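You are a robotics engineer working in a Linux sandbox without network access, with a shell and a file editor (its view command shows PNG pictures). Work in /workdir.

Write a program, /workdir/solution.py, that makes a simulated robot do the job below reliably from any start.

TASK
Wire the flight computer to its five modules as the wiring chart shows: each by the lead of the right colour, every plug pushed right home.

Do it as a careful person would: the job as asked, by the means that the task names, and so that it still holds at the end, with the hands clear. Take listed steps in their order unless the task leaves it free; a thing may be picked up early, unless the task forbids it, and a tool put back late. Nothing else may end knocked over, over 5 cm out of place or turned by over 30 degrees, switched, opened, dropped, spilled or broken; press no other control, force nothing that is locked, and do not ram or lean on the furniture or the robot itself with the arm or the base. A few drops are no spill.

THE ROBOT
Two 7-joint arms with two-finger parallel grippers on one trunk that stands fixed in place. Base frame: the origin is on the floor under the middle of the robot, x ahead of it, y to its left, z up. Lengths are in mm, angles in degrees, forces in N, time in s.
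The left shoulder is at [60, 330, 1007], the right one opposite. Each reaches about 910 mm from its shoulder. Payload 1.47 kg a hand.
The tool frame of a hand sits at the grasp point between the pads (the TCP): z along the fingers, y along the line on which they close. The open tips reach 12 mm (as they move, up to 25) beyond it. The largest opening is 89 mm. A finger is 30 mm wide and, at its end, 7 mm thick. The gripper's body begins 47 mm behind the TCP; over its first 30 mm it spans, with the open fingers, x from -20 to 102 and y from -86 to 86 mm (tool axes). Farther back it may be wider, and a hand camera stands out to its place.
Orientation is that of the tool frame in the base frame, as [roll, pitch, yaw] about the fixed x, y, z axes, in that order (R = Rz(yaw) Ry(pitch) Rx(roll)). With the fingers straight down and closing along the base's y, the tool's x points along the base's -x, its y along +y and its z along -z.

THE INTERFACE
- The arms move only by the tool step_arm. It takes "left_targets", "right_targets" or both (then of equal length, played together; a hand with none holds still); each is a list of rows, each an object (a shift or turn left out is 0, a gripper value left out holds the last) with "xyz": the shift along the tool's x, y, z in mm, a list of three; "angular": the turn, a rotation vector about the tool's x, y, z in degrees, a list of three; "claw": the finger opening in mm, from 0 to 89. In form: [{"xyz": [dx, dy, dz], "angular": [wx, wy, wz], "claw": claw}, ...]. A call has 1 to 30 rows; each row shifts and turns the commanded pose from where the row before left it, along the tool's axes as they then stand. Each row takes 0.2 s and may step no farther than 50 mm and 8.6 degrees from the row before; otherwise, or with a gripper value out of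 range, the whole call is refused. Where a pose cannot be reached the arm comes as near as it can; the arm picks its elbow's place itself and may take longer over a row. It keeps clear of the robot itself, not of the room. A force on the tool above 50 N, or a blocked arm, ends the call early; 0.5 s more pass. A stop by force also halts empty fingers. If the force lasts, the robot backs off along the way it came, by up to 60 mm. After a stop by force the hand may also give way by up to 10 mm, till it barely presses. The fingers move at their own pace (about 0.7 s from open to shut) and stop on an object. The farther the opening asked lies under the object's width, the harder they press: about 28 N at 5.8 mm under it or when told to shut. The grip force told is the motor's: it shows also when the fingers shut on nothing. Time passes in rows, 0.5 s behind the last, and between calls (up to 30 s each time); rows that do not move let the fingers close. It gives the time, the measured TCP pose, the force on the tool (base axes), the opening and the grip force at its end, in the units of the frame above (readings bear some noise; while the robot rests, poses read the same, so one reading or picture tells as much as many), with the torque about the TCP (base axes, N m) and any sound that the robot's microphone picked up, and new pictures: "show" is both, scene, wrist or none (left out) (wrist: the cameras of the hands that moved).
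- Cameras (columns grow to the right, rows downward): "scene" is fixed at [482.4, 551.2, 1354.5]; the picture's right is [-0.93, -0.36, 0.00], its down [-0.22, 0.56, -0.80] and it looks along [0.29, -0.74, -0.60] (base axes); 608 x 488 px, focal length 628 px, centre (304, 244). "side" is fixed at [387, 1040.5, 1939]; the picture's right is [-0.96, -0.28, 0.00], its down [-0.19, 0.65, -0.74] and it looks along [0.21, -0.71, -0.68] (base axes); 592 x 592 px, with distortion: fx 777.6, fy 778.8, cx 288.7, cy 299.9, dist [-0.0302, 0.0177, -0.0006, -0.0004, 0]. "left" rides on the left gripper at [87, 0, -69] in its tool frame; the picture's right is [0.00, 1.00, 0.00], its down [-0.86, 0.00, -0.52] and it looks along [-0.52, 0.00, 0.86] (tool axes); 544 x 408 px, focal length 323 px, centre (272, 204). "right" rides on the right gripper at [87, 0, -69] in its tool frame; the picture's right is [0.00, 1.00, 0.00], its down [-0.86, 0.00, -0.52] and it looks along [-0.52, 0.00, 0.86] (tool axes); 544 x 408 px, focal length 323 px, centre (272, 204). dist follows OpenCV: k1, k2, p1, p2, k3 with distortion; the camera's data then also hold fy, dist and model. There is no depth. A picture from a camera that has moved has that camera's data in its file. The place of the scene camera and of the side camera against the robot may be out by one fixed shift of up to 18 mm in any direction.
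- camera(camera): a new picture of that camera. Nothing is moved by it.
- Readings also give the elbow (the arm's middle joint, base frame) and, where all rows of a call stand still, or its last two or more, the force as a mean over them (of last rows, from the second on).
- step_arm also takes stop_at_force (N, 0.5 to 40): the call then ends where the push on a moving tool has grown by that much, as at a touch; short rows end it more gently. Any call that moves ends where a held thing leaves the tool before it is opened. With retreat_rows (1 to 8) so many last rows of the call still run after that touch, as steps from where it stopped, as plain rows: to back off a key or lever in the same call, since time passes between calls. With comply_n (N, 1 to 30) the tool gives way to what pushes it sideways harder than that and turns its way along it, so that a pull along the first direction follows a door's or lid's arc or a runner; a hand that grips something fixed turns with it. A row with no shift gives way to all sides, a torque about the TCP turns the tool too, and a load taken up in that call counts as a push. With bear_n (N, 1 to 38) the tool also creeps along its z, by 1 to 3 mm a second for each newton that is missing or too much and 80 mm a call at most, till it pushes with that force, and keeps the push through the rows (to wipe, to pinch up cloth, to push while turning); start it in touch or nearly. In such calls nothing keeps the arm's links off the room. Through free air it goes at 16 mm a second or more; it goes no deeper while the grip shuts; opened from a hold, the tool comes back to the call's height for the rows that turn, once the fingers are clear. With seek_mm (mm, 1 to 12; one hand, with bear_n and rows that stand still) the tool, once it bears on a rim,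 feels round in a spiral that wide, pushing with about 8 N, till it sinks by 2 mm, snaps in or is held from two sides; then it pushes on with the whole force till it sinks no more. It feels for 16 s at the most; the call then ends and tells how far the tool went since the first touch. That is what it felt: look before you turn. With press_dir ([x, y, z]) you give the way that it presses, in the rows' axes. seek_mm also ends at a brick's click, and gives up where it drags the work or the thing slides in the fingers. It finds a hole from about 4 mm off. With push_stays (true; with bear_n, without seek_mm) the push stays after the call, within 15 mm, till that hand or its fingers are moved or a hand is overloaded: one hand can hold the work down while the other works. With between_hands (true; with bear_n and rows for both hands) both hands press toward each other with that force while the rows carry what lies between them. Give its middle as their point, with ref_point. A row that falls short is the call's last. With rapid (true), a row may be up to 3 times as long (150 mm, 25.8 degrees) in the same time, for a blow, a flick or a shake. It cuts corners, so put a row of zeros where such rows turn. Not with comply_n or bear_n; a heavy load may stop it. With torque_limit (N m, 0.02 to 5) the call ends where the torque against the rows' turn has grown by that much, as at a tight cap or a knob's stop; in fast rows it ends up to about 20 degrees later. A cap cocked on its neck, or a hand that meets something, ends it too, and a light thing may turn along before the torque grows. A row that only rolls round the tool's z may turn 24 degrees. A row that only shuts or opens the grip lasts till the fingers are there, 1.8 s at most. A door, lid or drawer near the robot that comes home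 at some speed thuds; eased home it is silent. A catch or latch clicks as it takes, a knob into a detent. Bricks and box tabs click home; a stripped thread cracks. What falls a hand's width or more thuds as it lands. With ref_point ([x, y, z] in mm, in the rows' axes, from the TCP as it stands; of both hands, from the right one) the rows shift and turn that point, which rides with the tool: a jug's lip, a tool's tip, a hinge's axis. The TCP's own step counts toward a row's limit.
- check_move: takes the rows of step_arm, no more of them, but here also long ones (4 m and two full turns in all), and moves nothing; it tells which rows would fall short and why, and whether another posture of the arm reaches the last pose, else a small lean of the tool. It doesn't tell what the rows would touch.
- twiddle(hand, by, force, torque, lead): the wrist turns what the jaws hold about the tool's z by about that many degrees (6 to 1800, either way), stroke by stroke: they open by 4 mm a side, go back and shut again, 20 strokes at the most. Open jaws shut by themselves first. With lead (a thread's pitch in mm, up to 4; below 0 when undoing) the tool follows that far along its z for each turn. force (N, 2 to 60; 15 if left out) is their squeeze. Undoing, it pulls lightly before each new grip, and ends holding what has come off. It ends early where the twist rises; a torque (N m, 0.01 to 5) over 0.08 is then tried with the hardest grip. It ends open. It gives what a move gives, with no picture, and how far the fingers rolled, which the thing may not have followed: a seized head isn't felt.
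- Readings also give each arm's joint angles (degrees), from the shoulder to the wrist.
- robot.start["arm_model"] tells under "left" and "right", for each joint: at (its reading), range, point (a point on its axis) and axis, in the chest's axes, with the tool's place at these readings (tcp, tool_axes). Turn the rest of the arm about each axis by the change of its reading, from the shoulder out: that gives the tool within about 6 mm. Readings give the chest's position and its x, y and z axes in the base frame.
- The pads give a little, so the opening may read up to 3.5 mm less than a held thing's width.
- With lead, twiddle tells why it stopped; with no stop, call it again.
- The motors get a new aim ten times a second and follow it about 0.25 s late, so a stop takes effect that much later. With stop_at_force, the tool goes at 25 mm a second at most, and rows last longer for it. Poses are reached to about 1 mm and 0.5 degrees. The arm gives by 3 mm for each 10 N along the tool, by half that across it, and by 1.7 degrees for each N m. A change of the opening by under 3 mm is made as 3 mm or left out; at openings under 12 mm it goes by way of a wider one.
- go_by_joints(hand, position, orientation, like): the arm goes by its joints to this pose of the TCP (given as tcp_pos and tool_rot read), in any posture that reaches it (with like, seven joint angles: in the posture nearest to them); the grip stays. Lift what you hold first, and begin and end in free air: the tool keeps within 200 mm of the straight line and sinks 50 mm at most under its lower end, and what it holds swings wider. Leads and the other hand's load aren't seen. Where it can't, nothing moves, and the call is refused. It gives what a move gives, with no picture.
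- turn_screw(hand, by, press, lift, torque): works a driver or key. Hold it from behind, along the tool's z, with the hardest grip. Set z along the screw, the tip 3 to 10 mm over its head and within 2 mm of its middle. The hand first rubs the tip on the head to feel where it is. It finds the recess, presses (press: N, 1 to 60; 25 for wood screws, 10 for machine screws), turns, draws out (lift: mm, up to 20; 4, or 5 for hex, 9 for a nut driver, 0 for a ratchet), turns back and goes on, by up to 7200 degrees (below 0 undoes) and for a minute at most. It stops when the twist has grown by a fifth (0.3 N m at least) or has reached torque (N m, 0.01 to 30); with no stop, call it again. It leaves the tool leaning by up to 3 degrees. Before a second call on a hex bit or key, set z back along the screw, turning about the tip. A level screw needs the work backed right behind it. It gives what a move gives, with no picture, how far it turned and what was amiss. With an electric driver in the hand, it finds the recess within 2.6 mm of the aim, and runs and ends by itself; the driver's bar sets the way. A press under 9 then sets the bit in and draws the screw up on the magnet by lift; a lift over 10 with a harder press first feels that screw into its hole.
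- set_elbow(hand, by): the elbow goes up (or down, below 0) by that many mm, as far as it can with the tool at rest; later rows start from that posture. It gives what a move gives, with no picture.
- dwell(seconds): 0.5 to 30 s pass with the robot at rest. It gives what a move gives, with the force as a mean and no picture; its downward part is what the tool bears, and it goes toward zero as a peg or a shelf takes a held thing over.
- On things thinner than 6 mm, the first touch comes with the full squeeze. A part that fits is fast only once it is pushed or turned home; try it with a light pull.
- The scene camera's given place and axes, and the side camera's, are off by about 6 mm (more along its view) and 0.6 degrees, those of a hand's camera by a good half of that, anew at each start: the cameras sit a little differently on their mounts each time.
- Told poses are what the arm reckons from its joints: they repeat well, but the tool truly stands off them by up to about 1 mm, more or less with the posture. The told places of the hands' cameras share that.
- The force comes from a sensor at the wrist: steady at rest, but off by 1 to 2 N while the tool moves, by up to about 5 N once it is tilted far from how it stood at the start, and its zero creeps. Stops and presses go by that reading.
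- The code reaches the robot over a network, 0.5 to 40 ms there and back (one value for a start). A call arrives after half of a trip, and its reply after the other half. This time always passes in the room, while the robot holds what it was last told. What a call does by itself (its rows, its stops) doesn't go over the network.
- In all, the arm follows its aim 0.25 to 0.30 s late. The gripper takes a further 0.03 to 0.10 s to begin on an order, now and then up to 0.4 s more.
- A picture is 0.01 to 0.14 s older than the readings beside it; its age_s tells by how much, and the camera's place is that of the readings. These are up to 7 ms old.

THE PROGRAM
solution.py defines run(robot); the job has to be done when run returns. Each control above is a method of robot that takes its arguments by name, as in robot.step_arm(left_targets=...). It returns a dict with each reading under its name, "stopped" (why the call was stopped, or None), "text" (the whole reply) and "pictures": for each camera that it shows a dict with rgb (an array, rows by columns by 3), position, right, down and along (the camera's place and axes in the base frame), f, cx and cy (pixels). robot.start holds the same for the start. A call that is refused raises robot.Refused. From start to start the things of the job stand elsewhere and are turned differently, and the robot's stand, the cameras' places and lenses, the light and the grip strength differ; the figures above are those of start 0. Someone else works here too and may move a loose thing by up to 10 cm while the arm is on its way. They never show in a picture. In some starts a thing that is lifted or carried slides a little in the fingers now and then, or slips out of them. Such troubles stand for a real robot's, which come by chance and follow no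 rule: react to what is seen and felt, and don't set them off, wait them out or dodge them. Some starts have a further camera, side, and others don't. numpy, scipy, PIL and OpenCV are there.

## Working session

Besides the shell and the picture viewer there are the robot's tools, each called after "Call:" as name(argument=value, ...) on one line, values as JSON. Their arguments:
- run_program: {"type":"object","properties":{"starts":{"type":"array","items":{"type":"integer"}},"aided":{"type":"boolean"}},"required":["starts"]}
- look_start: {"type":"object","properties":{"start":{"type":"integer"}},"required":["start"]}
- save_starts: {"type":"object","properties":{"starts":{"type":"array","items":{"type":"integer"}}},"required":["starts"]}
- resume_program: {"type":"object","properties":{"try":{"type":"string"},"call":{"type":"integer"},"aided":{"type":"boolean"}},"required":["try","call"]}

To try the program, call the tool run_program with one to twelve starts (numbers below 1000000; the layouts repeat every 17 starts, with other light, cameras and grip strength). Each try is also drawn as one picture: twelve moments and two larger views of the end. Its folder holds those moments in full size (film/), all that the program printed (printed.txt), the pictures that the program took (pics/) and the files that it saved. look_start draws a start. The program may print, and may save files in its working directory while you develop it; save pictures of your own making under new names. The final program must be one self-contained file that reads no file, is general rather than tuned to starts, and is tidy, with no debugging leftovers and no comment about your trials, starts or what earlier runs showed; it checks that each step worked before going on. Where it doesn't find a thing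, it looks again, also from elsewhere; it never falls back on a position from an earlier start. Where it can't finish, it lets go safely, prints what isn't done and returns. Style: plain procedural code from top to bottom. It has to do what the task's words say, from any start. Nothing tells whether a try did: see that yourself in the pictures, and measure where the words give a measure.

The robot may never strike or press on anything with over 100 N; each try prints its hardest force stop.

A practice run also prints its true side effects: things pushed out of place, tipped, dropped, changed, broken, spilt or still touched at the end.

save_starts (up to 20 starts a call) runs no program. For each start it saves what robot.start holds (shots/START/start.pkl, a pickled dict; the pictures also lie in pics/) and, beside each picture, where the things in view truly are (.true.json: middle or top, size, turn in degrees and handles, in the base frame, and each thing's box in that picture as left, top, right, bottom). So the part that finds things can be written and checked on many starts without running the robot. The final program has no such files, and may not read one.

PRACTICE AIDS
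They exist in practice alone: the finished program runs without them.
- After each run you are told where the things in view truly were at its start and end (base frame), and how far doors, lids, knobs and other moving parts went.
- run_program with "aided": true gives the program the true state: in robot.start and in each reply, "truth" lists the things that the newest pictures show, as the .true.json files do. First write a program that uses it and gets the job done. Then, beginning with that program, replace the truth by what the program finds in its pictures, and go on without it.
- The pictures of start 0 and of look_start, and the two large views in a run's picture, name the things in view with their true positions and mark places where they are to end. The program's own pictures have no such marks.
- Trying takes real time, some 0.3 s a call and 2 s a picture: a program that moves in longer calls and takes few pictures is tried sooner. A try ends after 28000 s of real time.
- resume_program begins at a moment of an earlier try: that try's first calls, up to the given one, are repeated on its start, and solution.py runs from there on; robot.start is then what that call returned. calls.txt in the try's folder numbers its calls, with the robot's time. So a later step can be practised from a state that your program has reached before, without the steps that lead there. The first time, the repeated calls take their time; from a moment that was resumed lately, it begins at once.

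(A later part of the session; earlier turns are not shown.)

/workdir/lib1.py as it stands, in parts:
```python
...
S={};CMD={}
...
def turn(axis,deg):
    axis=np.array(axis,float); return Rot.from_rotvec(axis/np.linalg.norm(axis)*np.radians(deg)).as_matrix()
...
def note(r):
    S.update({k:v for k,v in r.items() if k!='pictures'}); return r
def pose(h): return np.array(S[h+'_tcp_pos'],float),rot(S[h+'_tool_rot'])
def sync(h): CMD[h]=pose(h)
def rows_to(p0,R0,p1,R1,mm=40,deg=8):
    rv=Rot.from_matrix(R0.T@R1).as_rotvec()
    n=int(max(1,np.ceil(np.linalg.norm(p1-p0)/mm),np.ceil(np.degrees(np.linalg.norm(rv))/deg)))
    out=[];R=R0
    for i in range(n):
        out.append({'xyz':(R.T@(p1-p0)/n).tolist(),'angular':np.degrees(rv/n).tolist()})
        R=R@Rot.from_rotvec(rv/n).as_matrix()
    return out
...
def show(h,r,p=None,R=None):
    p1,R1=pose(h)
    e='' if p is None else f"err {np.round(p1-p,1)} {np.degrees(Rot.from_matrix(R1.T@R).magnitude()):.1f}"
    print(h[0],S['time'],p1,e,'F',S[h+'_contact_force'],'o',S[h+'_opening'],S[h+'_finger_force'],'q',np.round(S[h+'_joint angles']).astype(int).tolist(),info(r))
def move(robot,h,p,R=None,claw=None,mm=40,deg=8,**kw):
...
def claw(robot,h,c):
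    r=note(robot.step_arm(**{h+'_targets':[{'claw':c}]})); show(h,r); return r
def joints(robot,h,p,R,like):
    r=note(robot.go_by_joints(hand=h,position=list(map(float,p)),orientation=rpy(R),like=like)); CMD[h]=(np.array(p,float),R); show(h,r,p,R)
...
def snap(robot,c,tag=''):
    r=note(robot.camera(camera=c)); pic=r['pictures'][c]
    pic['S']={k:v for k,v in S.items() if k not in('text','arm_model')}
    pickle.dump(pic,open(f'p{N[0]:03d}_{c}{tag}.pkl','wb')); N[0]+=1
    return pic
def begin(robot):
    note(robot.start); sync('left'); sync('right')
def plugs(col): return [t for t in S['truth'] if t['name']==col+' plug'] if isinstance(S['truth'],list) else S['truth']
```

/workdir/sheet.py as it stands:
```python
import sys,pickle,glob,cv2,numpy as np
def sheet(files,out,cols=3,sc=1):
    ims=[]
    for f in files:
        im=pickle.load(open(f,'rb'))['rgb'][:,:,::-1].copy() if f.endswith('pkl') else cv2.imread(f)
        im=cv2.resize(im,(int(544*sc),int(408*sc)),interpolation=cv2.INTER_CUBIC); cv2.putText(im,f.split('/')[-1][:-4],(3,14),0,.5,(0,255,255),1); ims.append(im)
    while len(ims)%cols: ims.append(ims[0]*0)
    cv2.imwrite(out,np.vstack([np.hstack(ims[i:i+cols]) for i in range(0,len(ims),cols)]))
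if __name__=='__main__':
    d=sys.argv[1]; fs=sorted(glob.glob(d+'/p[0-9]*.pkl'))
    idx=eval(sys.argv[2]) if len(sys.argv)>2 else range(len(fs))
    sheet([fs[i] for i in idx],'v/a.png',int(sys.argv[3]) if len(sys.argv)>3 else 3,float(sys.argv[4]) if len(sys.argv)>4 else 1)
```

View /workdir/v/a.png

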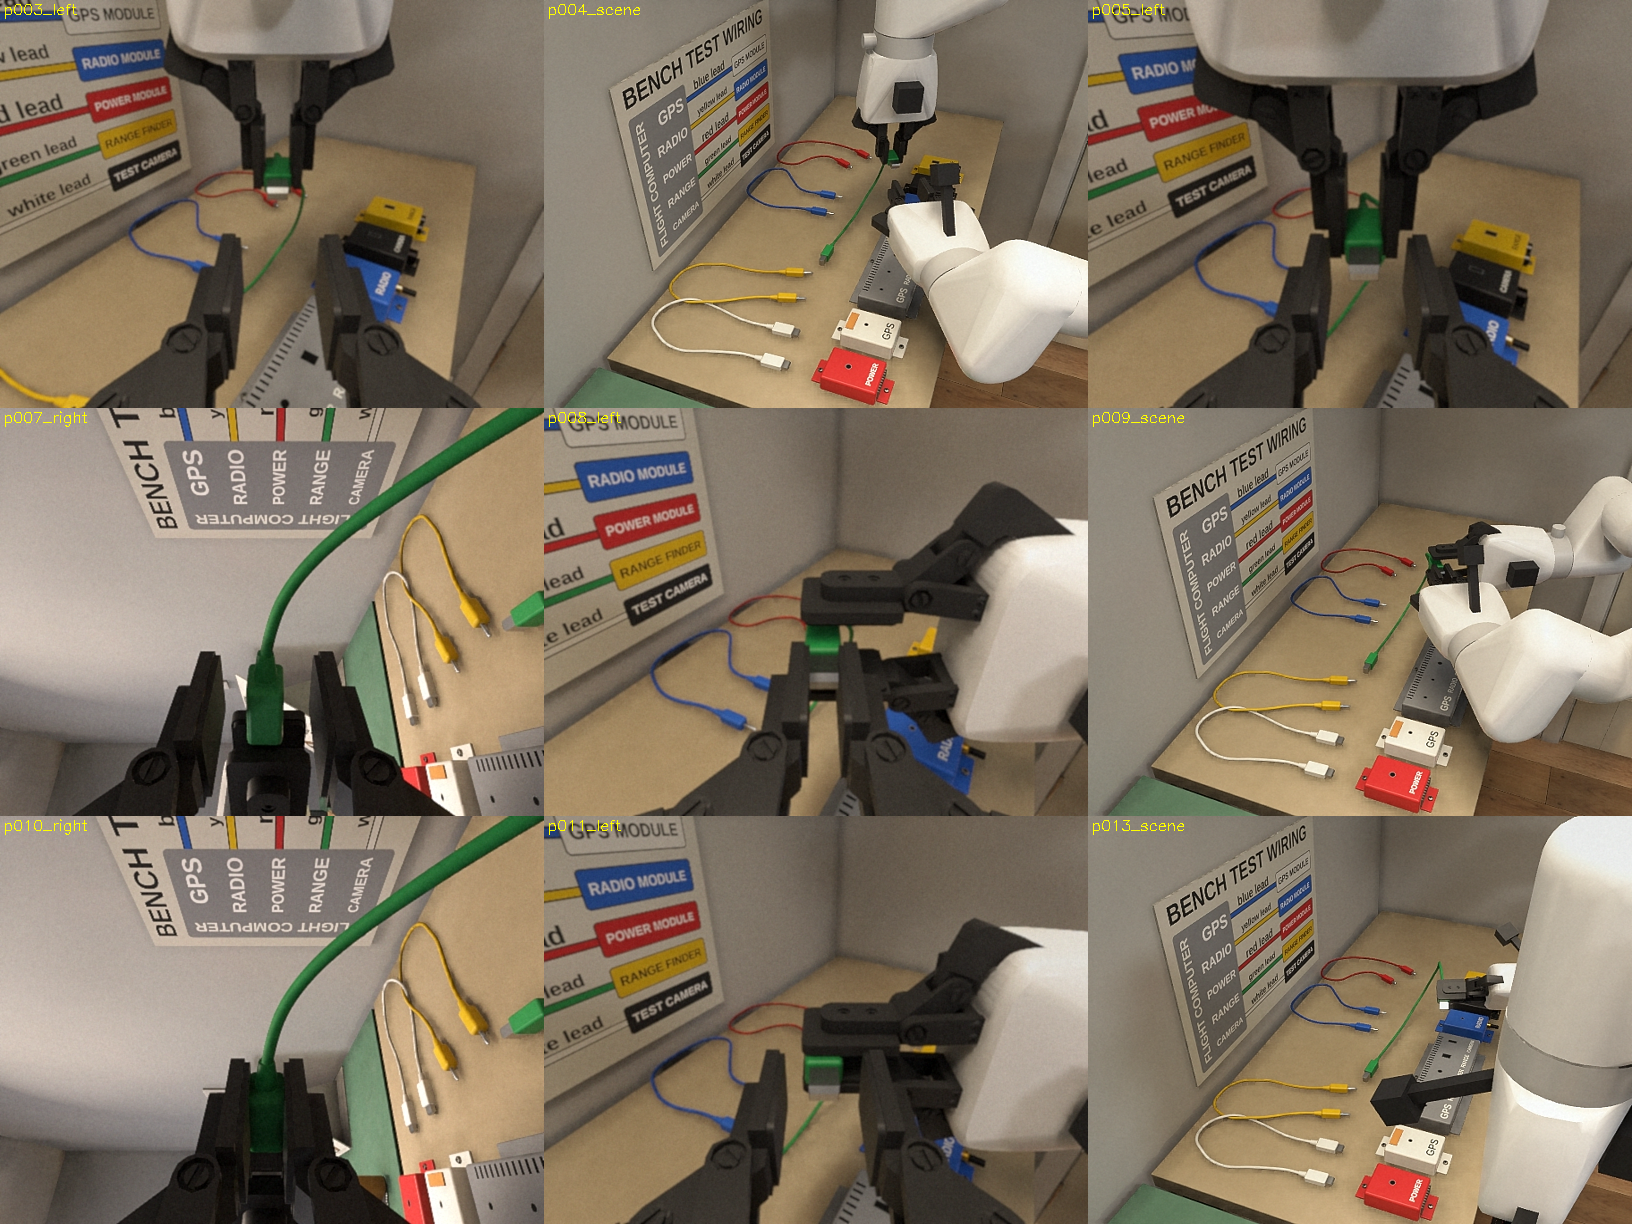

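```bash
cd /workdir
cat > ik1.py <<'E'
ARM={}
def load_arms(model,chest):
    for h in ('left','right'):
        m=model[h]
        ax=np.array(m['axis'],float); ax/=np.linalg.norm(ax,axis=1)[:,None]
        u,_,vt=np.linalg.svd(np.array(m['tool_axes'],float).T)
        ARM[h]=dict(at=np.array(m['at'],float),axis=ax,point=np.array(m['point'],float)+chest,tcp=np.array(m['tcp'],float)+chest,R=u@vt,lim=np.array(m['range'],float))
def fk(h,q):
    m=ARM[h]; q=np.atleast_2d(q); n=len(q)
    R=np.tile(np.eye(3),(n,1,1)); t=np.zeros((n,3)); P=np.empty((n,7,3)); A=np.empty((n,7,3))
    for j in range(7):
        p,a=m['point'][j],m['axis'][j]
        P[:,j]=R@p+t; A[:,j]=R@a
        K=np.cross(np.eye(3),a); w=np.radians(q[:,j]-m['at'][j])[:,None,None]
        R=R@(np.eye(3)+np.sin(w)*K+(1-np.cos(w))*(K@K))
        t=P[:,j]-R@p
    return R@m['tcp']+t,R@m['R'],P,A
def ik(h,p,R,q,rest=None,steps=40):
    lim=ARM[h]['lim']; q=np.array(np.atleast_2d(q),float); rest=q.copy() if rest is None else rest
    for it in range(steps):
        t,Rq,P,A=fk(h,q)
        e=np.hstack([(p-t)/250,Rot.from_matrix(R@Rq.transpose(0,2,1)).as_rotvec()])
        J=np.concatenate([np.cross(A,t[:,None]-P)/250,A],2).transpose(0,2,1)
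        Ji=J.transpose(0,2,1)@np.linalg.inv(J@J.transpose(0,2,1)+(.01 if it<steps-8 else 1e-4)*np.eye(6))
        d=(Ji@e[...,None])[...,0]
        if it<steps-8:
            pull=np.radians(.2*(rest-q)+np.maximum(lim[:,0]+35-q,0)-np.maximum(q-lim[:,1]+35,0))
            d+=pull-(Ji@(J@pull[...,None]))[...,0]
        d/=np.maximum(1,np.abs(d).max(1)/.5)[:,None]
        q=np.clip(q+np.degrees(d),lim[:,0]+2,lim[:,1]-2)
    return q,np.linalg.norm(e,axis=1)<.004
def seeds():
    return np.array([[0,25,0,100,a,b,c] for a,b in ((0,60),(0,-60),(-100,70),(100,70)) for c in (-120,0,120)],float)
def postures(h,p,R):
    q,ok=ik(h,np.array(p,float),R,seeds()); q=q[ok]; lim=ARM[h]['lim']
    mar=np.minimum(q-lim[:,0],lim[:,1]-q).min(1)
    c=np.maximum(40-mar,0)+np.abs(q[:,2])*.2+np.maximum(30-np.abs(q[:,5]),0)
    o=np.argsort(c); return q[o],c[o]
E
cat > e5.py <<'E'
def goj(robot,h,p,R,near=False):
    q0=np.array(S[h+'_joint angles'])
    qs,c=postures(h,p,R)
    if near: qs=qs[np.argsort(c+.3*np.abs(qs-q0).sum(1))]
    print('   want',np.round(qs[0]).astype(int).tolist())
    joints(robot,h,p,R,qs[0].tolist())
def grip(F,P,s,th,dep,side=1):
    # P columns: approach w, closing, tail t ; finger centre at s behind front face; th lean toward tail
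    w,c,t=P.T; z=w*np.cos(np.radians(th))-t*np.sin(np.radians(th)); x=side*(t*np.cos(np.radians(th))+w*np.sin(np.radians(th)))
    return F+s*t-z*dep,np.column_stack([x,np.cross(z,x),z])
def fr(w,t): w=np.array(w,float);t=np.array(t,float); return np.column_stack([w,np.cross(t,w),t])
def run(robot):
    begin(robot); load_arms(S['arm_model'],np.array(S['chest position']))
    goj(robot,'right',[450,-400,1000],FWD)
    t=turn(Z,4)@X; F=np.array([690,100,745.])-t*14.5
    p,R=grip(F,fr(-Z,t),-6,0,21)
    goj(robot,'left',p+Z*60,R); claw(robot,'left',30); snap(robot,'left')
    move(robot,'left',p,R); claw(robot,'left',0); snap(robot,'left')
    move(robot,'left',p+Z*100,R)
    F=np.array([620,-60,900.]); Q=turn(Y,-45)
    P=fr(-Y,Q@X); p,R=grip(F,P,-6,0,21)
    goj(robot,'left',p,R,True); snap(robot,'left'); snap(robot,'scene')
    P2=fr(Q@-Z,Q@X); p,R=grip(F,P2,28,20,14)
    goj(robot,'right',p-R[:,2]*60,R); claw(robot,'right',26); snap(robot,'right')
    r=robot.check_move(right_targets=[{'xyz':[0,0,60]}]); print(r['text'])
    move(robot,'right',p,R); snap(robot,'right'); snap(robot,'left'); snap(robot,'scene')
    claw(robot,'right',0); claw(robot,'left',30)
    pl,Rl=CMD['left']; move(robot,'left',pl-Rl[:,2]*100,Rl); snap(robot,'right'); snap(robot,'left')
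    F=np.array([583,-164,769+25.]); p,R=grip(F,fr(X,Z),28,20,14)
    goj(robot,'right',p+Z*40,R,True)
    move(robot,'right',p,R); snap(robot,'right'); snap(robot,'scene'); print(plugs('white'))
E
cat lib1.py ik1.py e5.py > solution.py; cat > brief.sh <<'E'
#!/bin/bash
d=$(ls -d runs/*/ | tail -1); echo $d; cut -c1-${1:-260} $d/printed.txt
E
chmod +x brief.sh
```

```text
(no output)
```

Call:
run_program(starts=[0], aided=true)

```text
start 0: the program crashed; ended at 24 s after 25 calls; force stops 0; side effects: lm white lead b is still touched; picture: runs/007_start0/film.png
truly, at the start (base frame, mm): white lead middle [793.0, 135.0, 744.0]; white plug middle [681.0, 156.0, 745.0], turned -87.0 degrees; white plug middle [690.0, 100.0, 745.0], turned -86.0 degrees; yellow lead middle [818.0, 47.0, 744.0]; yellow plug middle [708.0, 41.0, 746.0], turned -71.0 degrees; yellow plug middle [719.0, -15.0, 746.0], turned -72.0 degrees; green lead middle [805.0, -101.0, 743.0]; green plug middle [695.0, -71.0, 746.0], turned -91.0 degrees; green plug middle [694.0, -127.0, 746.0], turned -91.0 degrees; blue lead middle [845.0, -226.0, 743.0]; blue plug middle [742.0, -180.0, 746.0], turned -87.0 degrees; blue plug middle [745.0, -236.0, 746.0], turned -87.0 degrees; red lead middle [841.0, -380.0, 743.0]; red plug middle [758.0, -355.0, 746.0], turned -117.0 degrees; red plug middle [732.0, -405.0, 746.0], turned -117.0 degrees; red tape gun middle [464.0, 349.0, 769.0], turned 2.0 degrees
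truly, at the end (base frame, mm): white lead middle [723.0, -12.0, 832.0]; white plug middle [682.0, 119.0, 748.0], turned -157.0 degrees; white plug middle [631.0, -60.0, 911.0], turned -180.0 degrees; yellow lead middle [739.0, -8.0, 751.0]; yellow plug middle [646.0, -20.0, 748.0], turned 84.0 degrees; yellow plug middle [653.0, -74.0, 746.0], turned 139.0 degrees; green lead middle [805.0, -101.0, 743.0]; green plug middle [695.0, -71.0, 746.0], turned -90.0 degrees; green plug middle [694.0, -127.0, 746.0], turned -91.0 degrees; blue lead middle [845.0, -226.0, 743.0]; blue plug middle [742.0, -180.0, 746.0], turned -87.0 degrees; blue plug middle [745.0, -236.0, 746.0], turned -87.0 degrees; red lead middle [841.0, -380.0, 743.0]; red plug middle [758.0, -355.0, 746.0], turned -117.0 degrees; red plug middle [732.0, -405.0, 746.0], turned -117.0 degrees; red tape gun middle [464.0, 349.0, 769.0], turned 2.0 degrees
 0.1 F [0.0, 0.4, 0.3] o 88.8 0.1 q [-4, -15, -5, 127, -2, 68, -9] []
   want [20, 44, 1, 76, -1, 59, 25]
l 7.5 [669.5  99.  825.5] err [-0.   0.4 -0.5] 0.1 F [0.0, 0.1, -0.3] o 88.8 0.0 q [21, 44, 0, 77, 0, 59, 25] []
l 8.7 [669.4  98.9 825.8]  F [0.0, 0.0, 0.0] o 29.6 0.1 q [21, 44, 0, 77, 0, 59, 25] []
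l 9.6 [670.3  98.8 766.8] err [0.8 0.2 0.8] 0.2 F [-0.2, -0.4, 0.1] o 29.6 0.1 q [21, 49, 0, 78, 0, 53, 25] []
l 10.8 [669.1  98.5 765.5]  F [0.1, -0.1, 0.2] o 17.0 28.1 q [21, 49, 0, 78, 0, 52, 25] []
l 12.1 [669.5  98.6 866.1] err [-0.   0.   0.1] 0.2 F [0.1, -0.1, -0.1] o 17.0 28.2 q [21, 42, 0, 74, 0, 64, 25] []
   want [10, 46, 5, 95, 98, 79, -97]
l 15.8 [615.7 -39.2 895.6] err [-0.1 -0.2 -0.2] 0.2 F [-0.4, -0.4, -0.3] o 17.0 28.1 q [8, 46, 7, 95, 97, 78, -97] []
   want [26, 12, 3, 107, -19, 41, 42]
r 17.6 [608.7 -59.6 987. ] err [0.2 0.4 0.1] 0.4 F [0.9, 0.6, 0.0] o 88.8 0.1 q [26, 12, 3, 106, -19, 42, 42] []
r 19.0 [608.3 -60.  987.4]  F [0.5, 0.7, -0.2] o 25.5 0.0 q [26, 12, 3, 107, -20, 41, 42] []
every row is in reach
r 20.1 [633.6 -60.  932.1] err [-0.3  0.  -0.4] 0.2 F [0.6, 0.7, -0.2] o 25.5 0.0 q [26, 20, 2, 105, -22, 34, 43] []
r 21.2 [633.8 -60.  932.2]  F [0.7, 0.9, -0.1] o 10.0 28.2 q [26, 20, 2, 105, -22, 34, 43] []
l 22.1 [615.5 -38.9 895.9]  F [-0.4, -0.3, -0.1] o 30.0 0.1 q [8, 46, 7, 95, 97, 78, -97] []
l 23.4 [615.5  60.8 895.6] err [-0.3 -0.2 -0.2] 0.3 F [-0.2, 0.1, 0.0] o 30.0 0.0 q [0, 44, 3, 99, 90, 87, -98] []
   want [38, 35, -4, 143, 34, -67, 1]
Traceback (most recent call last):
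  File "solution.py", line 118, in run
    goj(robot,'right',p+Z*40,R,True)
    ~~~^^^^^^^^^^^^^^^^^^^^^^^^^^^^^
  File "solution.py", line 94, in goj
    joints(robot,h,p,R,qs[0].tolist())
    ~~~~~~^^^^^^^^^^^^^^^^^^^^^^^^^^^^
  File "solution.py", line 41, in joints
    r=note(robot.go_by_joints(hand=h,position=list(map(float,p)),orientation=rpy(R),like=like)); CMD[h]=(np.array(p,float),R); show(h,r,p,R)
           ~~~~~~~~~~~~~~~~~~^^^^^^^^^^^^^^^^^^^^^^^^^^^^^^^^^^^^^^^^^^^^^^^^^^^^^^^^^^^^^^^^^
Refused: it found no way there; nothing moved
```

```bash
cd /workdir; python3 sheet.py runs/007_start0 "[0,1,3,4,5,6,7,8,9]"; grep -n go_by runs/007_start0/calls.txt; tail -2 runs/007_start0/calls.txt
```

```text
1:1 3.3 s go_by_joints
2:2 7.5 s go_by_joints
9:9 15.8 s go_by_joints
12:12 17.6 s go_by_joints
23 23.4 s camera
24 23.5 s camera
```

View /workdir/v/a.png

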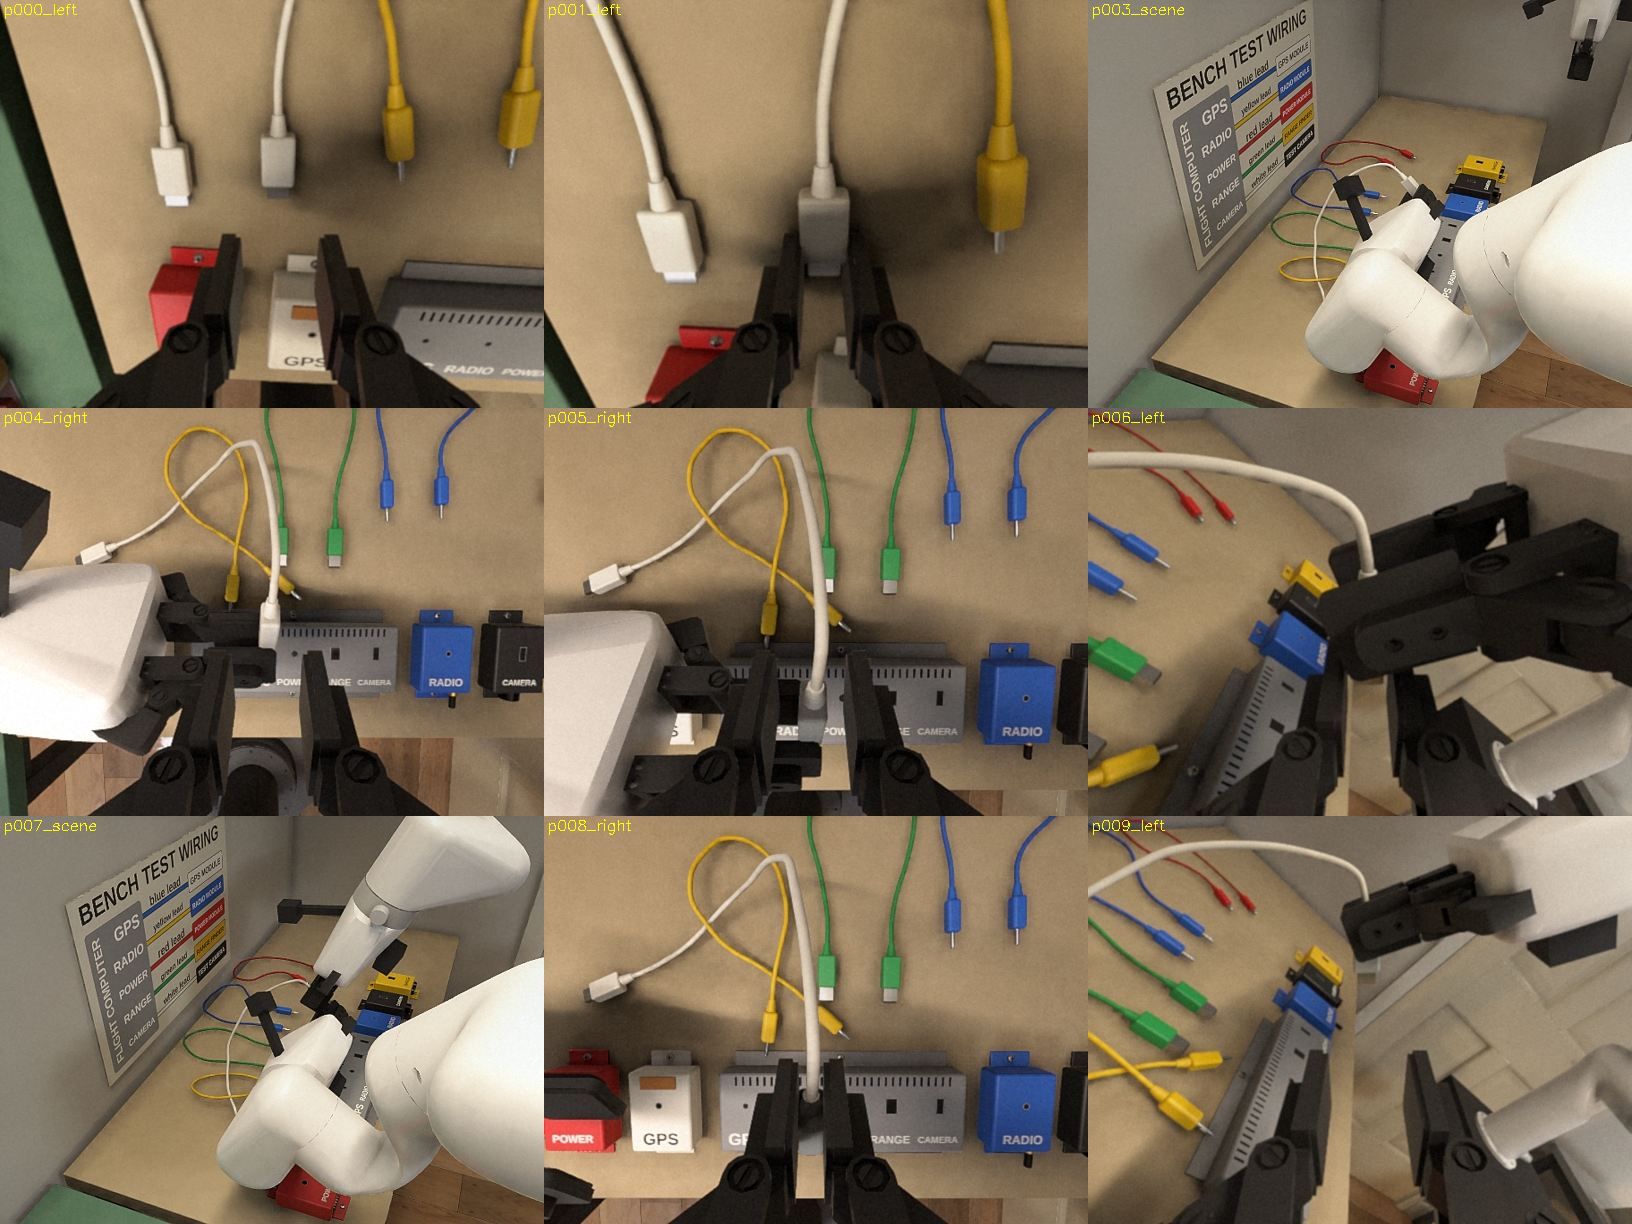

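```bash
cd /workdir
cat > e6.py <<'E'
def tryj(robot,h,q):
    p,R,_,_=fk(h,q)
    try: joints(robot,h,p[0],R[0],list(map(float,q))); return True
    except robot.Refused as e: print('refused',np.round(q),np.round(p[0]),e); return False
def run(robot):
    begin(robot); load_arms(S['arm_model'],np.array(S['chest position']))
    goj(robot,'left',[500,330,1050],turn(Z,70)@turn(Y,20)@FWD); snap(robot,'left')
    F=np.array([583,-164,769+25.]); p,R=grip(F,fr(X,Z),28,20,14)
    qs,c=postures('right',p+Z*40,R); print(np.round(qs),np.round(c))
    q0=np.array(S['right_joint angles']); q1=np.array([38,35,-4,143,34,-67,1.])
    print(np.round(fk('right',q0+np.linspace(0,1,6)[:,None]*(q1-q0))[0]))
    for q in qs[:1]:
        if tryj(robot,'right',q): break
    else:
        pa,Ra=CMD['right']
        for k in range(1,7):
            pk=pa+(p+Z*40-pa)*k/6; Rk=Ra@Rot.from_rotvec(Rot.from_matrix(Ra.T@R).as_rotvec()*k/6).as_matrix()
            q,ok=ik('right',pk,Rk,q0+(q1-q0)*k/6); print(ok,np.round(q)); tryj(robot,'right',q[0])
    snap(robot,'left'); snap(robot,'scene'); snap(robot,'side')
    move(robot,'right',p,R); snap(robot,'right'); print(plugs('white'))
E
sed -n '1,/^def run/p' e5.py | head -n -1 > h5.py; cat lib1.py ik1.py h5.py e6.py > solution.py
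```

```text
(no output)
```

Call:
resume_program(try="runs/007_start0", call=24, aided=true)

```text
start 0: the program ran to its end; ended at 31 s after 8 calls; force stops 0; side effects: lm white lead b is still touched; picture: runs/008_start0/film.png
truly, at the start (base frame, mm): white lead middle [793.0, 135.0, 744.0]; white plug middle [681.0, 156.0, 745.0], turned -87.0 degrees; white plug middle [690.0, 100.0, 745.0], turned -86.0 degrees; yellow lead middle [818.0, 47.0, 744.0]; yellow plug middle [708.0, 41.0, 746.0], turned -71.0 degrees; yellow plug middle [719.0, -15.0, 746.0], turned -72.0 degrees; green lead middle [805.0, -101.0, 743.0]; green plug middle [695.0, -71.0, 746.0], turned -91.0 degrees; green plug middle [694.0, -127.0, 746.0], turned -91.0 degrees; blue lead middle [845.0, -226.0, 743.0]; blue plug middle [742.0, -180.0, 746.0], turned -87.0 degrees; blue plug middle [745.0, -236.0, 746.0], turned -87.0 degrees; red lead middle [841.0, -380.0, 743.0]; red plug middle [758.0, -355.0, 746.0], turned -117.0 degrees; red plug middle [732.0, -405.0, 746.0], turned -117.0 degrees; red tape gun middle [464.0, 349.0, 769.0], turned 2.0 degrees
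truly, at the end (base frame, mm): white lead middle [673.0, -77.0, 800.0]; white plug middle [685.0, 89.0, 745.0], turned -179.0 degrees; white plug middle [583.0, -164.0, 809.0], turned -180.0 degrees; yellow lead middle [729.0, -7.0, 747.0]; yellow plug middle [637.0, -26.0, 747.0], turned 87.0 degrees; yellow plug middle [648.0, -79.0, 746.0], turned 143.0 degrees; green lead middle [805.0, -101.0, 743.0]; green plug middle [695.0, -71.0, 746.0], turned -90.0 degrees; green plug middle [694.0, -127.0, 746.0], turned -91.0 degrees; blue lead middle [845.0, -226.0, 743.0]; blue plug middle [742.0, -180.0, 746.0], turned -87.0 degrees; blue plug middle [745.0, -236.0, 746.0], turned -87.0 degrees; red lead middle [841.0, -380.0, 743.0]; red plug middle [758.0, -355.0, 746.0], turned -117.0 degrees; red plug middle [732.0, -405.0, 746.0], turned -117.0 degrees; red tape gun middle [464.0, 349.0, 769.0], turned 2.0 degrees
   want [-6, -1, -4, 104, 17, 87, 58]
l 27.3 [ 499.7  330.6 1050.2] err [-0.3  0.6  0.2] 0.2 F [0.1, -0.1, 0.2] o 30.0 0.1 q [-3, -1, -6, 104, 17, 86, 58] []
[[  54.   36.  -21.  144.   32.  -62.   11.]
 [  38.   35.   -4.  143.   34.  -67.    1.]
 [  27.   35.    8.  142.   35.  -70.   -6.]
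 [ -18.   14.   43.  142. -146.   51.  155.]
 [   1.   12.   25.  142. -145.   48.  159.]
 [  -1.   12.   26.  142. -145.   48.  159.]
 [   3.   41.   33.  140.   34.  -78.  -21.]
 [ 116.   98.  -76.  136.  156.   26.  -55.]
 [ 114.   89.  -76.  135.  162.   23.  -68.]] [11. 12. 16. 29. 29. 29. 29. 40. 49.]
[[ 634.  -60.  932.]
 [ 624.  -14.  891.]
 [ 618.   -5.  866.]
 [ 614.  -33.  851.]
 [ 599.  -90.  849.]
 [ 568. -160.  865.]]
r 30.6 [ 569.8 -164.7  867.1] err [-0.  -0.7  0.3] 0.2 F [1.3, 1.0, -1.2] o 10.0 27.7 q [53, 36, -20, 144, 32, -62, 10] []
r 31.5 [ 569.7 -163.7  826.3] err [-0.1  0.3 -0.5] 0.2 F [1.3, 1.2, -1.2] o 10.0 28.1 q [51, 45, -18, 141, 32, -66, 14] []
[{'name': 'white plug', 'centre': [685.0, 89.0, 745.0], 'size': [17.0, 10.0, 47.0], 'yaw': -179.0, 'tilt': 90, 'foot_top_z': [740.0, 750.0]}, {'name': 'white plug', 'centre': [583.0, -164.0, 809.0], 'size': [17.0, 10.0, 47.0], 'yaw': -180.0, 'tilt': 1, 'foot_top_z': [785.0, 832.0]}]
```

```bash
cd /workdir; python3 sheet.py runs/008_start0 "[0,2,4]" 3 1; tail -1 runs/008_start0/calls.txt
cat > e7.py <<'E'
def run(robot):
    begin(robot); load_arms(S['arm_model'] if 'arm_model' in S else None,np.array(S['chest position'])) if 'arm_model' in S else None
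    for dx,dy,yaw,seek in [(0,0,0,0),(0,1.5,0,0),(0,-1.5,0,0),(0,3,0,0),(0,-3,0,0),(1.5,0,0,0),(-1.5,0,0,0),(3,0,0,0),(-3,0,0,0),(0,0,6,0),(0,0,12,0),(2,3,0,5)]:
        print('=====',dx,dy,yaw,seek)
        F=np.array([582.5+dx,-167+dy,769+14.]); p,R=grip(F,fr(turn(Z,yaw)@X,Z),28,20,14)
        move(robot,'right',p,R)
        move(robot,'right',p-Z*16,R,stop_at_force=4)
        kw=dict(seek_mm=seek) if seek else {}
        r=note(robot.step_arm(right_targets=[{}]*8,bear_n=20,press_dir=(R.T@-Z).tolist(),**kw)); sync('right'); show('right',r,p,R)
        print([ (t['centre'],t['tilt'],t['yaw']) for t in snap(robot,'scene') and plugs('white') if t['centre'][0]<620])
        pp=pose('right')[0]
        r=move(robot,'right',pp+Z*16,R,stop_at_force=5)
        if r['stopped']: r=move(robot,'right',pp+Z*16,R,stop_at_force=25)
E
cat lib1.py ik1.py h5.py e7.py > solution.py
```

```text
32 31.5 s camera
```

View /workdir/v/a.png

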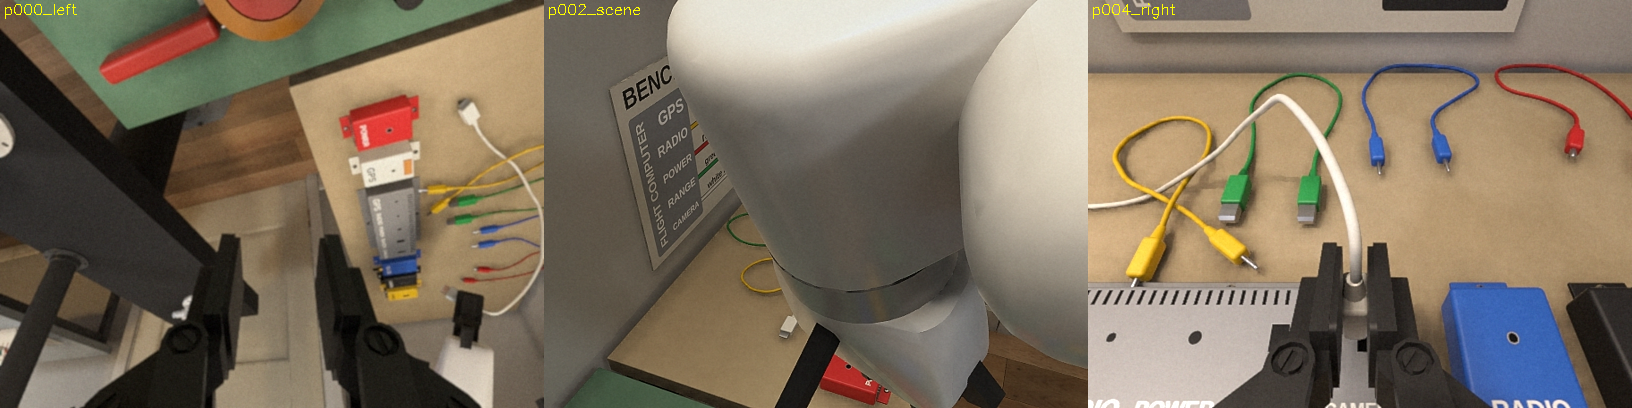

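Call:
resume_program(try="runs/008_start0", call=32, aided=true)

```text
start 0: the program ran to its end; ended at 116 s after 64 calls; force stops 0; side effects: lm white lead b is still touched; picture: runs/009_start0/film.png
truly, at the start (base frame, mm): white lead middle [793.0, 135.0, 744.0]; white plug middle [681.0, 156.0, 745.0], turned -87.0 degrees; white plug middle [690.0, 100.0, 745.0], turned -86.0 degrees; yellow lead middle [818.0, 47.0, 744.0]; yellow plug middle [708.0, 41.0, 746.0], turned -71.0 degrees; yellow plug middle [719.0, -15.0, 746.0], turned -72.0 degrees; green lead middle [805.0, -101.0, 743.0]; green plug middle [695.0, -71.0, 746.0], turned -91.0 degrees; green plug middle [694.0, -127.0, 746.0], turned -91.0 degrees; blue lead middle [845.0, -226.0, 743.0]; blue plug middle [742.0, -180.0, 746.0], turned -87.0 degrees; blue plug middle [745.0, -236.0, 746.0], turned -87.0 degrees; red lead middle [841.0, -380.0, 743.0]; red plug middle [758.0, -355.0, 746.0], turned -117.0 degrees; red plug middle [732.0, -405.0, 746.0], turned -117.0 degrees; red tape gun middle [464.0, 349.0, 769.0], turned 2.0 degrees
truly, at the end (base frame, mm): white lead middle [688.0, -79.0, 776.0]; white plug middle [684.0, 88.0, 745.0], turned 177.0 degrees; white plug middle [572.0, -158.0, 799.0], turned -180.0 degrees; yellow lead middle [731.0, -7.0, 745.0]; yellow plug middle [638.0, -27.0, 747.0], turned 88.0 degrees; yellow plug middle [648.0, -78.0, 748.0], turned 142.0 degrees; green lead middle [805.0, -101.0, 743.0]; green plug middle [695.0, -71.0, 746.0], turned -90.0 degrees; green plug middle [694.0, -127.0, 746.0], turned -91.0 degrees; blue lead middle [845.0, -226.0, 743.0]; blue plug middle [742.0, -180.0, 746.0], turned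 -87.0 degrees; blue plug middle [745.0, -236.0, 746.0], turned -87.0 degrees; red lead middle [841.0, -380.0, 743.0]; red plug middle [758.0, -355.0, 746.0], turned -117.0 degrees; red plug middle [732.0, -405.0, 746.0], turned -117.0 degrees; red tape gun middle [464.0, 349.0, 769.0], turned 2.0 degrees
 83.2 [ 565.4 -166.7  804.5] err [ -0.9   0.3 -11.3] 0.2 F [0.8, -0.2, 20.3] o 10.0 27.6 q [48, 49, -15, 140, 32, -69, 14] []
[([576.0, -167.0, 792.0], 22, 180.0)]
r 84.5 [ 563.9 -167.3  809.7] err [ -1.5  -0.6 -10.8] 1.2 F [1.4, 0.9, -1.0] o 10.0 27.5 q [48, 46, -15, 141, 32, -68, 13] []
===== 0 0 6 0
r 85.2 [ 567.3 -168.   804.5] err [ -2.1   0.4 -11.3] 1.3 F [1.5, 1.1, -0.5] o 10.0 28.2 q [44, 48, -17, 142, 20, -72, 16] []
r 86.2 [ 567.2 -168.6  804.8] err [-2.2 -0.2  5. ] 1.3 F [1.3, 0.9, -0.2] o 10.0 27.9 q [44, 48, -17, 142, 20, -71, 16] ["stopped in row 1 (right hand): the force on the tool changed by as much as was asked; the commanded pose now lies on the row's line, as far along as the tool got"]
r 88.3 [ 571.4 -168.2  800.6] err [  2.    0.2 -15.2] 0.6 F [3.9, 0.3, 16.7] o 10.0 27.6 q [44, 50, -17, 140, 20, -73, 17] []
[([581.0, -167.0, 790.0], 32, -174.0)]
r 89.5 [ 567.6 -168.3  805.1] err [ -3.8  -0.1 -11.5] 1.5 F [1.5, 0.8, -0.7] o 10.0 28.5 q [44, 47, -17, 142, 20, -71, 15] []
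===== 0 0 12 0
r 90.3 [ 565.7 -170.   804.4] err [ -3.9  -0.3 -11.4] 1.5 F [1.8, 0.7, -0.6] o 10.0 27.9 q [41, 48, -19, 143, 9, -75, 16] []
r 91.3 [ 566.  -170.2  800.7] err [-3.6 -0.5  0.9] 1.5 F [1.3, 0.7, 0.3] o 10.0 28.1 q [40, 49, -19, 142, 10, -75, 16] ["stopped in row 1 (right hand): the force on the tool changed by as much as was asked; the commanded pose now lies on the row's line, as far along as the tool got"]
r 93.5 [ 570.5 -169.1  794.7] err [  0.9   0.6 -21.1] 0.3 F [7.3, 1.3, 15.2] o 10.0 27.9 q [40, 51, -18, 140, 10, -77, 16] []
[([579.0, -167.0, 788.0], 46, -168.0)]
r 94.7 [ 565.3 -169.9  800.2] err [ -5.2  -0.8 -10.5] 1.4 F [1.8, 0.7, -0.7] o 10.0 28.1 q [40, 49, -18, 142, 9, -75, 16] []
===== 2 3 0 5
r 95.8 [ 566.7 -164.8  804.5] err [ -4.6  -0.8 -11.3] 1.4 F [1.4, 0.8, -0.8] o 10.0 28.0 q [47, 47, -14, 140, 32, -68, 13] []
r 97.2 [ 567.1 -164.5  794.4] err [-4.2 -0.5 -5.4] 1.4 F [1.2, 0.9, -0.7] o 10.0 28.4 q [46, 49, -14, 139, 31, -69, 13] ["stopped in row 1 (right hand): the force on the tool changed by as much as was asked; the commanded pose now lies on the row's line, as far along as the tool got"]
r 114.3 [ 563.  -159.   791.3] err [ -8.3   5.  -24.5] 1.3 F [-1.1, -0.8, 7.8] o 10.0 27.7 q [47, 50, -13, 138, 33, -69, 12] ['the right tool went since the first touch: [-3.5, 6.0, -3.0]']
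[([571.0, -159.0, 786.0], 54, 179.0)]
r 115.7 [ 563.4 -157.7  803.6] err [ 0.4  1.3 -3.7] 0.6 F [1.3, 0.9, -0.9] o 10.0 27.9 q [47, 48, -13, 139, 33, -69, 13] []
```

```bash
cd /workdir; ./brief.sh 400 | sed -E "s/q \[[^]]*\]//; s/stopped in row . \(right hand\): the force on the tool changed.*/STOPF/; s/r ([0-9.]+) \[[^]]*\]/\1/; s/; the commanded pose.*//"
```

```text
runs/009_start0/
===== 0 0 0 0
32.2 err [ 0.3 -0.2 -0.1] 0.2 F [1.3, 1.0, -1.1] o 10.0 27.5  []
33.5 err [0.9 0.1 9.4] 0.2 F [1.7, 1.2, 0.6] o 10.0 27.5  ["STOPF
35.7 err [  0.5  -0.2 -15.1] 1.0 F [-4.9, 0.1, 20.0] o 10.0 27.4  ['heard: snap']
[([583.0, -167.0, 783.0], 0, 180.0)]
37.1 err [  0.3   0.5 -15. ] 0.5 F [0.0, 1.1, 1.6] o 10.0 27.6  ["STOPF
38.4 err [-0.4 -0.6 -3.9] 0.2 F [1.4, 0.9, -1.1] o 10.0 28.3  ['heard: pop']
===== 0 1.5 0 0
40.0 err [-0.6 -1.1 -5.6] 0.3 F [0.6, -2.6, 0.0] o 10.0 27.7  []
41.0 err [-0.1 -1.3 10. ] 0.3 F [2.0, -1.3, 0.0] o 10.0 27.1  ["STOPF
43.1 err [ -0.2  -1.3 -15.2] 1.5 F [-3.5, -4.3, 19.4] o 10.0 27.5  ['heard: snap']
[([583.0, -167.0, 783.0], 0, 180.0)]
44.5 err [  1.1  -0.1 -14.7] 0.6 F [0.8, -0.9, 0.2] o 10.0 27.8  ["STOPF
46.4 err [-0.6 -0.1 -4.6] 0.5 F [1.3, 0.9, -0.9] o 10.0 28.7  ['heard: pop']
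===== 0 -1.5 0 0
47.2 err [-0.4  1.3 -5.7] 0.6 F [1.0, 2.6, 0.1] o 10.0 27.7  []
48.2 err [-0.5  1.   9.5] 0.9 F [1.8, 3.1, 0.0] o 10.0 27.7  ["STOPF
50.3 err [  0.1   0.8 -15.5] 2.0 F [-3.5, 2.1, 21.0] o 10.0 27.9  ['heard: snap']
[([583.0, -167.0, 783.0], 1, 180.0)]
51.6 err [  0.9   0.5 -14.9] 0.3 F [2.7, 2.2, -1.0] o 10.0 27.9  ["STOPF
52.9 err [-1.1 -0.5 -4.2] 0.6 F [1.6, 1.3, -1.2] o 10.0 28.1  ['heard: pop']
===== 0 3 0 0
53.6 err [-0.7 -1.2 -6. ] 0.8 F [1.5, 0.7, -0.9] o 10.0 27.6  []
54.6 err [-0.2 -2.4  9.9] 0.9 F [1.3, -1.7, 0.3] o 10.0 27.6  ["STOPF
56.7 err [  0.1  -2.6 -15.3] 2.1 F [-4.1, -3.6, 21.1] o 10.0 28.3  ['heard: snap']
[([583.0, -167.0, 783.0], 0, 179.0)]
58.1 err [  0.9  -0.5 -15.3] 0.5 F [2.7, 0.1, -1.0] o 10.0 28.0  ["STOPF
59.2 err [-1.3  1.9 -3.7] 0.3 F [1.4, 0.8, -0.9] o 10.0 28.2  ['heard: pop']
===== 0 -3 0 0
60.0 err [-1.3  1.4 -5.5] 0.3 F [1.5, 1.0, -1.0] o 10.0 27.2  []
60.9 err [-1.4  1.3  9.8] 0.4 F [1.3, 0.9, -0.7] o 10.0 28.1  ["STOPF
63.1 err [-0.   1.5 -7.4] 1.4 F [-2.2, -0.8, 18.4] o 10.0 28.0  []
[([582.0, -169.0, 792.0], 4, -180.0)]
64.3 err [ -1.3   0.3 -11. ] 0.8 F [1.5, 1.1, -0.8] o 10.0 28.1  []
===== 1.5 0 0 0
65.0 err [-1.3 -0.6 -7.1] 0.4 F [-0.7, -0.3, 7.5] o 10.0 28.2  []
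66.0 err [-1.3 -0.8  8.7] 0.6 F [1.4, 0.4, -0.5] o 10.0 27.7  ["STOPF
68.1 err [ 2.1  0.  -9.7] 0.4 F [1.8, -0.3, 18.4] o 10.0 28.0  []
[([584.0, -167.0, 791.0], 13, -180.0)]
69.3 err [ -2.9   0.4 -12.1] 1.6 F [1.5, 0.7, -1.0] o 10.0 27.8  []
===== -1.5 0 0 0
70.1 err [-0.9 -0.1 -8.2] 0.9 F [4.0, 1.3, 4.2] o 10.0 27.8  []
71.0 err [-2.  -0.5  8.3] 0.9 F [1.3, 0.6, 0.6] o 10.0 27.5  ["STOPF
73.2 err [-1.9 -0.4 -8.2] 0.3 F [-1.3, -1.1, 20.8] o 10.0 28.6  []
[([578.0, -167.0, 793.0], 14, 180.0)]
74.4 err [ -1.6   0.5 -11.5] 1.2 F [1.7, 0.8, -0.9] o 10.0 27.5  []
===== 3 0 0 0
75.1 err [-1.3  0.6 -9.2] 1.0 F [0.8, 1.0, 3.0] o 10.0 27.8  []
76.1 err [-0.8  0.6  6.8] 1.2 F [1.2, 0.5, 0.2] o 10.0 27.8  ["STOPF
78.2 err [  1.5   0.3 -11.3] 0.3 F [1.6, 0.2, 18.8] o 10.0 28.2  []
[([585.0, -167.0, 791.0], 19, -180.0)]
79.4 err [ -3.2  -0.1 -12.5] 1.5 F [1.4, 1.0, -0.8] o 10.0 28.7  []
===== -3 0 0 0
80.2 err [ -1.6   0.2 -10.1] 1.1 F [3.1, 1.2, 2.3] o 10.0 28.0  []
81.1 err [-2.1  0.2  5.9] 1.0 F [1.9, 0.8, -0.6] o 10.0 27.8  ["STOPF
83.2 err [ -0.9   0.3 -11.3] 0.2 F [0.8, -0.2, 20.3] o 10.0 27.6  []
[([576.0, -167.0, 792.0], 22, 180.0)]
84.5 err [ -1.5  -0.6 -10.8] 1.2 F [1.4, 0.9, -1.0] o 10.0 27.5  []
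===== 0 0 6 0
85.2 err [ -2.1   0.4 -11.3] 1.3 F [1.5, 1.1, -0.5] o 10.0 28.2  []
86.2 err [-2.2 -0.2  5. ] 1.3 F [1.3, 0.9, -0.2] o 10.0 27.9  ["STOPF
88.3 err [  2.    0.2 -15.2] 0.6 F [3.9, 0.3, 16.7] o 10.0 27.6  []
[([581.0, -167.0, 790.0], 32, -174.0)]
89.5 err [ -3.8  -0.1 -11.5] 1.5 F [1.5, 0.8, -0.7] o 10.0 28.5  []
===== 0 0 12 0
90.3 err [ -3.9  -0.3 -11.4] 1.5 F [1.8, 0.7, -0.6] o 10.0 27.9  []
91.3 err [-3.6 -0.5  0.9] 1.5 F [1.3, 0.7, 0.3] o 10.0 28.1  ["STOPF
93.5 err [  0.9   0.6 -21.1] 0.3 F [7.3, 1.3, 15.2] o 10.0 27.9  []
[([579.0, -167.0, 788.0], 46, -168.0)]
94.7 err [ -5.2  -0.8 -10.5] 1.4 F [1.8, 0.7, -0.7] o 10.0 28.1  []
===== 2 3 0 5
95.8 err [ -4.6  -0.8 -11.3] 1.4 F [1.4, 0.8, -0.8] o 10.0 28.0  []
97.2 err [-4.2 -0.5 -5.4] 1.4 F [1.2, 0.9, -0.7] o 10.0 28.4  ["STOPF
114.3 err [ -8.3   5.  -24.5] 1.3 F [-1.1, -0.8, 7.8] o 10.0 27.7  ['the right tool went since the first touch: [-3.5, 6.0, -3.0]']
[([571.0, -159.0, 786.0], 54, 179.0)]
115.7 err [ 0.4  1.3 -3.7] 0.6 F [1.3, 0.9, -0.9] o 10.0 27.9  []
```

```bash
cd /workdir
cat > e7.py <<'E'
def exact(robot,h,p,R):
    for i in range(4):
        p0,R0=CMD[h]
        note(robot.step_arm(**{h+'_targets':rows_to(p0,R0,p,R)+[{}]})); CMD[h]=(p,R)
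        p1,R1=pose(h)
        if np.linalg.norm(p1-p)<.6 and Rot.from_matrix(R1.T@R).magnitude()<.008: break
        sync(h)
    print('exact',i,np.round(p1-p,1))
def run(robot):
    begin(robot)
    for dx,dy,yaw,seek in [(0,0,0,4),(0,1.5,0,4),(1.5,0,0,4),(-1.5,0,0,4),(0,0,5,4),(0,-2.5,0,4),(2,2,0,4),(-3,0,0,4),(3,-2,0,5)]:
        print('=====',dx,dy,yaw,seek)
        F=np.array([582.8+dx,-167+dy,769+12.]); p,R=grip(F,fr(turn(Z,yaw)@X,Z),28,20,14)
        exact(robot,'right',p+Z*6,R); exact(robot,'right',p,R)
        kw=dict(seek_mm=seek) if seek else {}
        r=note(robot.step_arm(right_targets=[{}]*3,bear_n=20,press_dir=(R.T@-Z).tolist(),**kw)); sync('right'); show('right',r,p,R)
        print([ (t['centre'],t['tilt'],t['yaw']) for t in snap(robot,'scene') and plugs('white') if t['centre'][0]<620])
        pp=pose('right')[0]
        r=move(robot,'right',pp+Z*24,R,mm=4); print(S['right_contact_force'])
E
cat lib1.py ik1.py h5.py e7.py > solution.py
```

```text
(no output)
```

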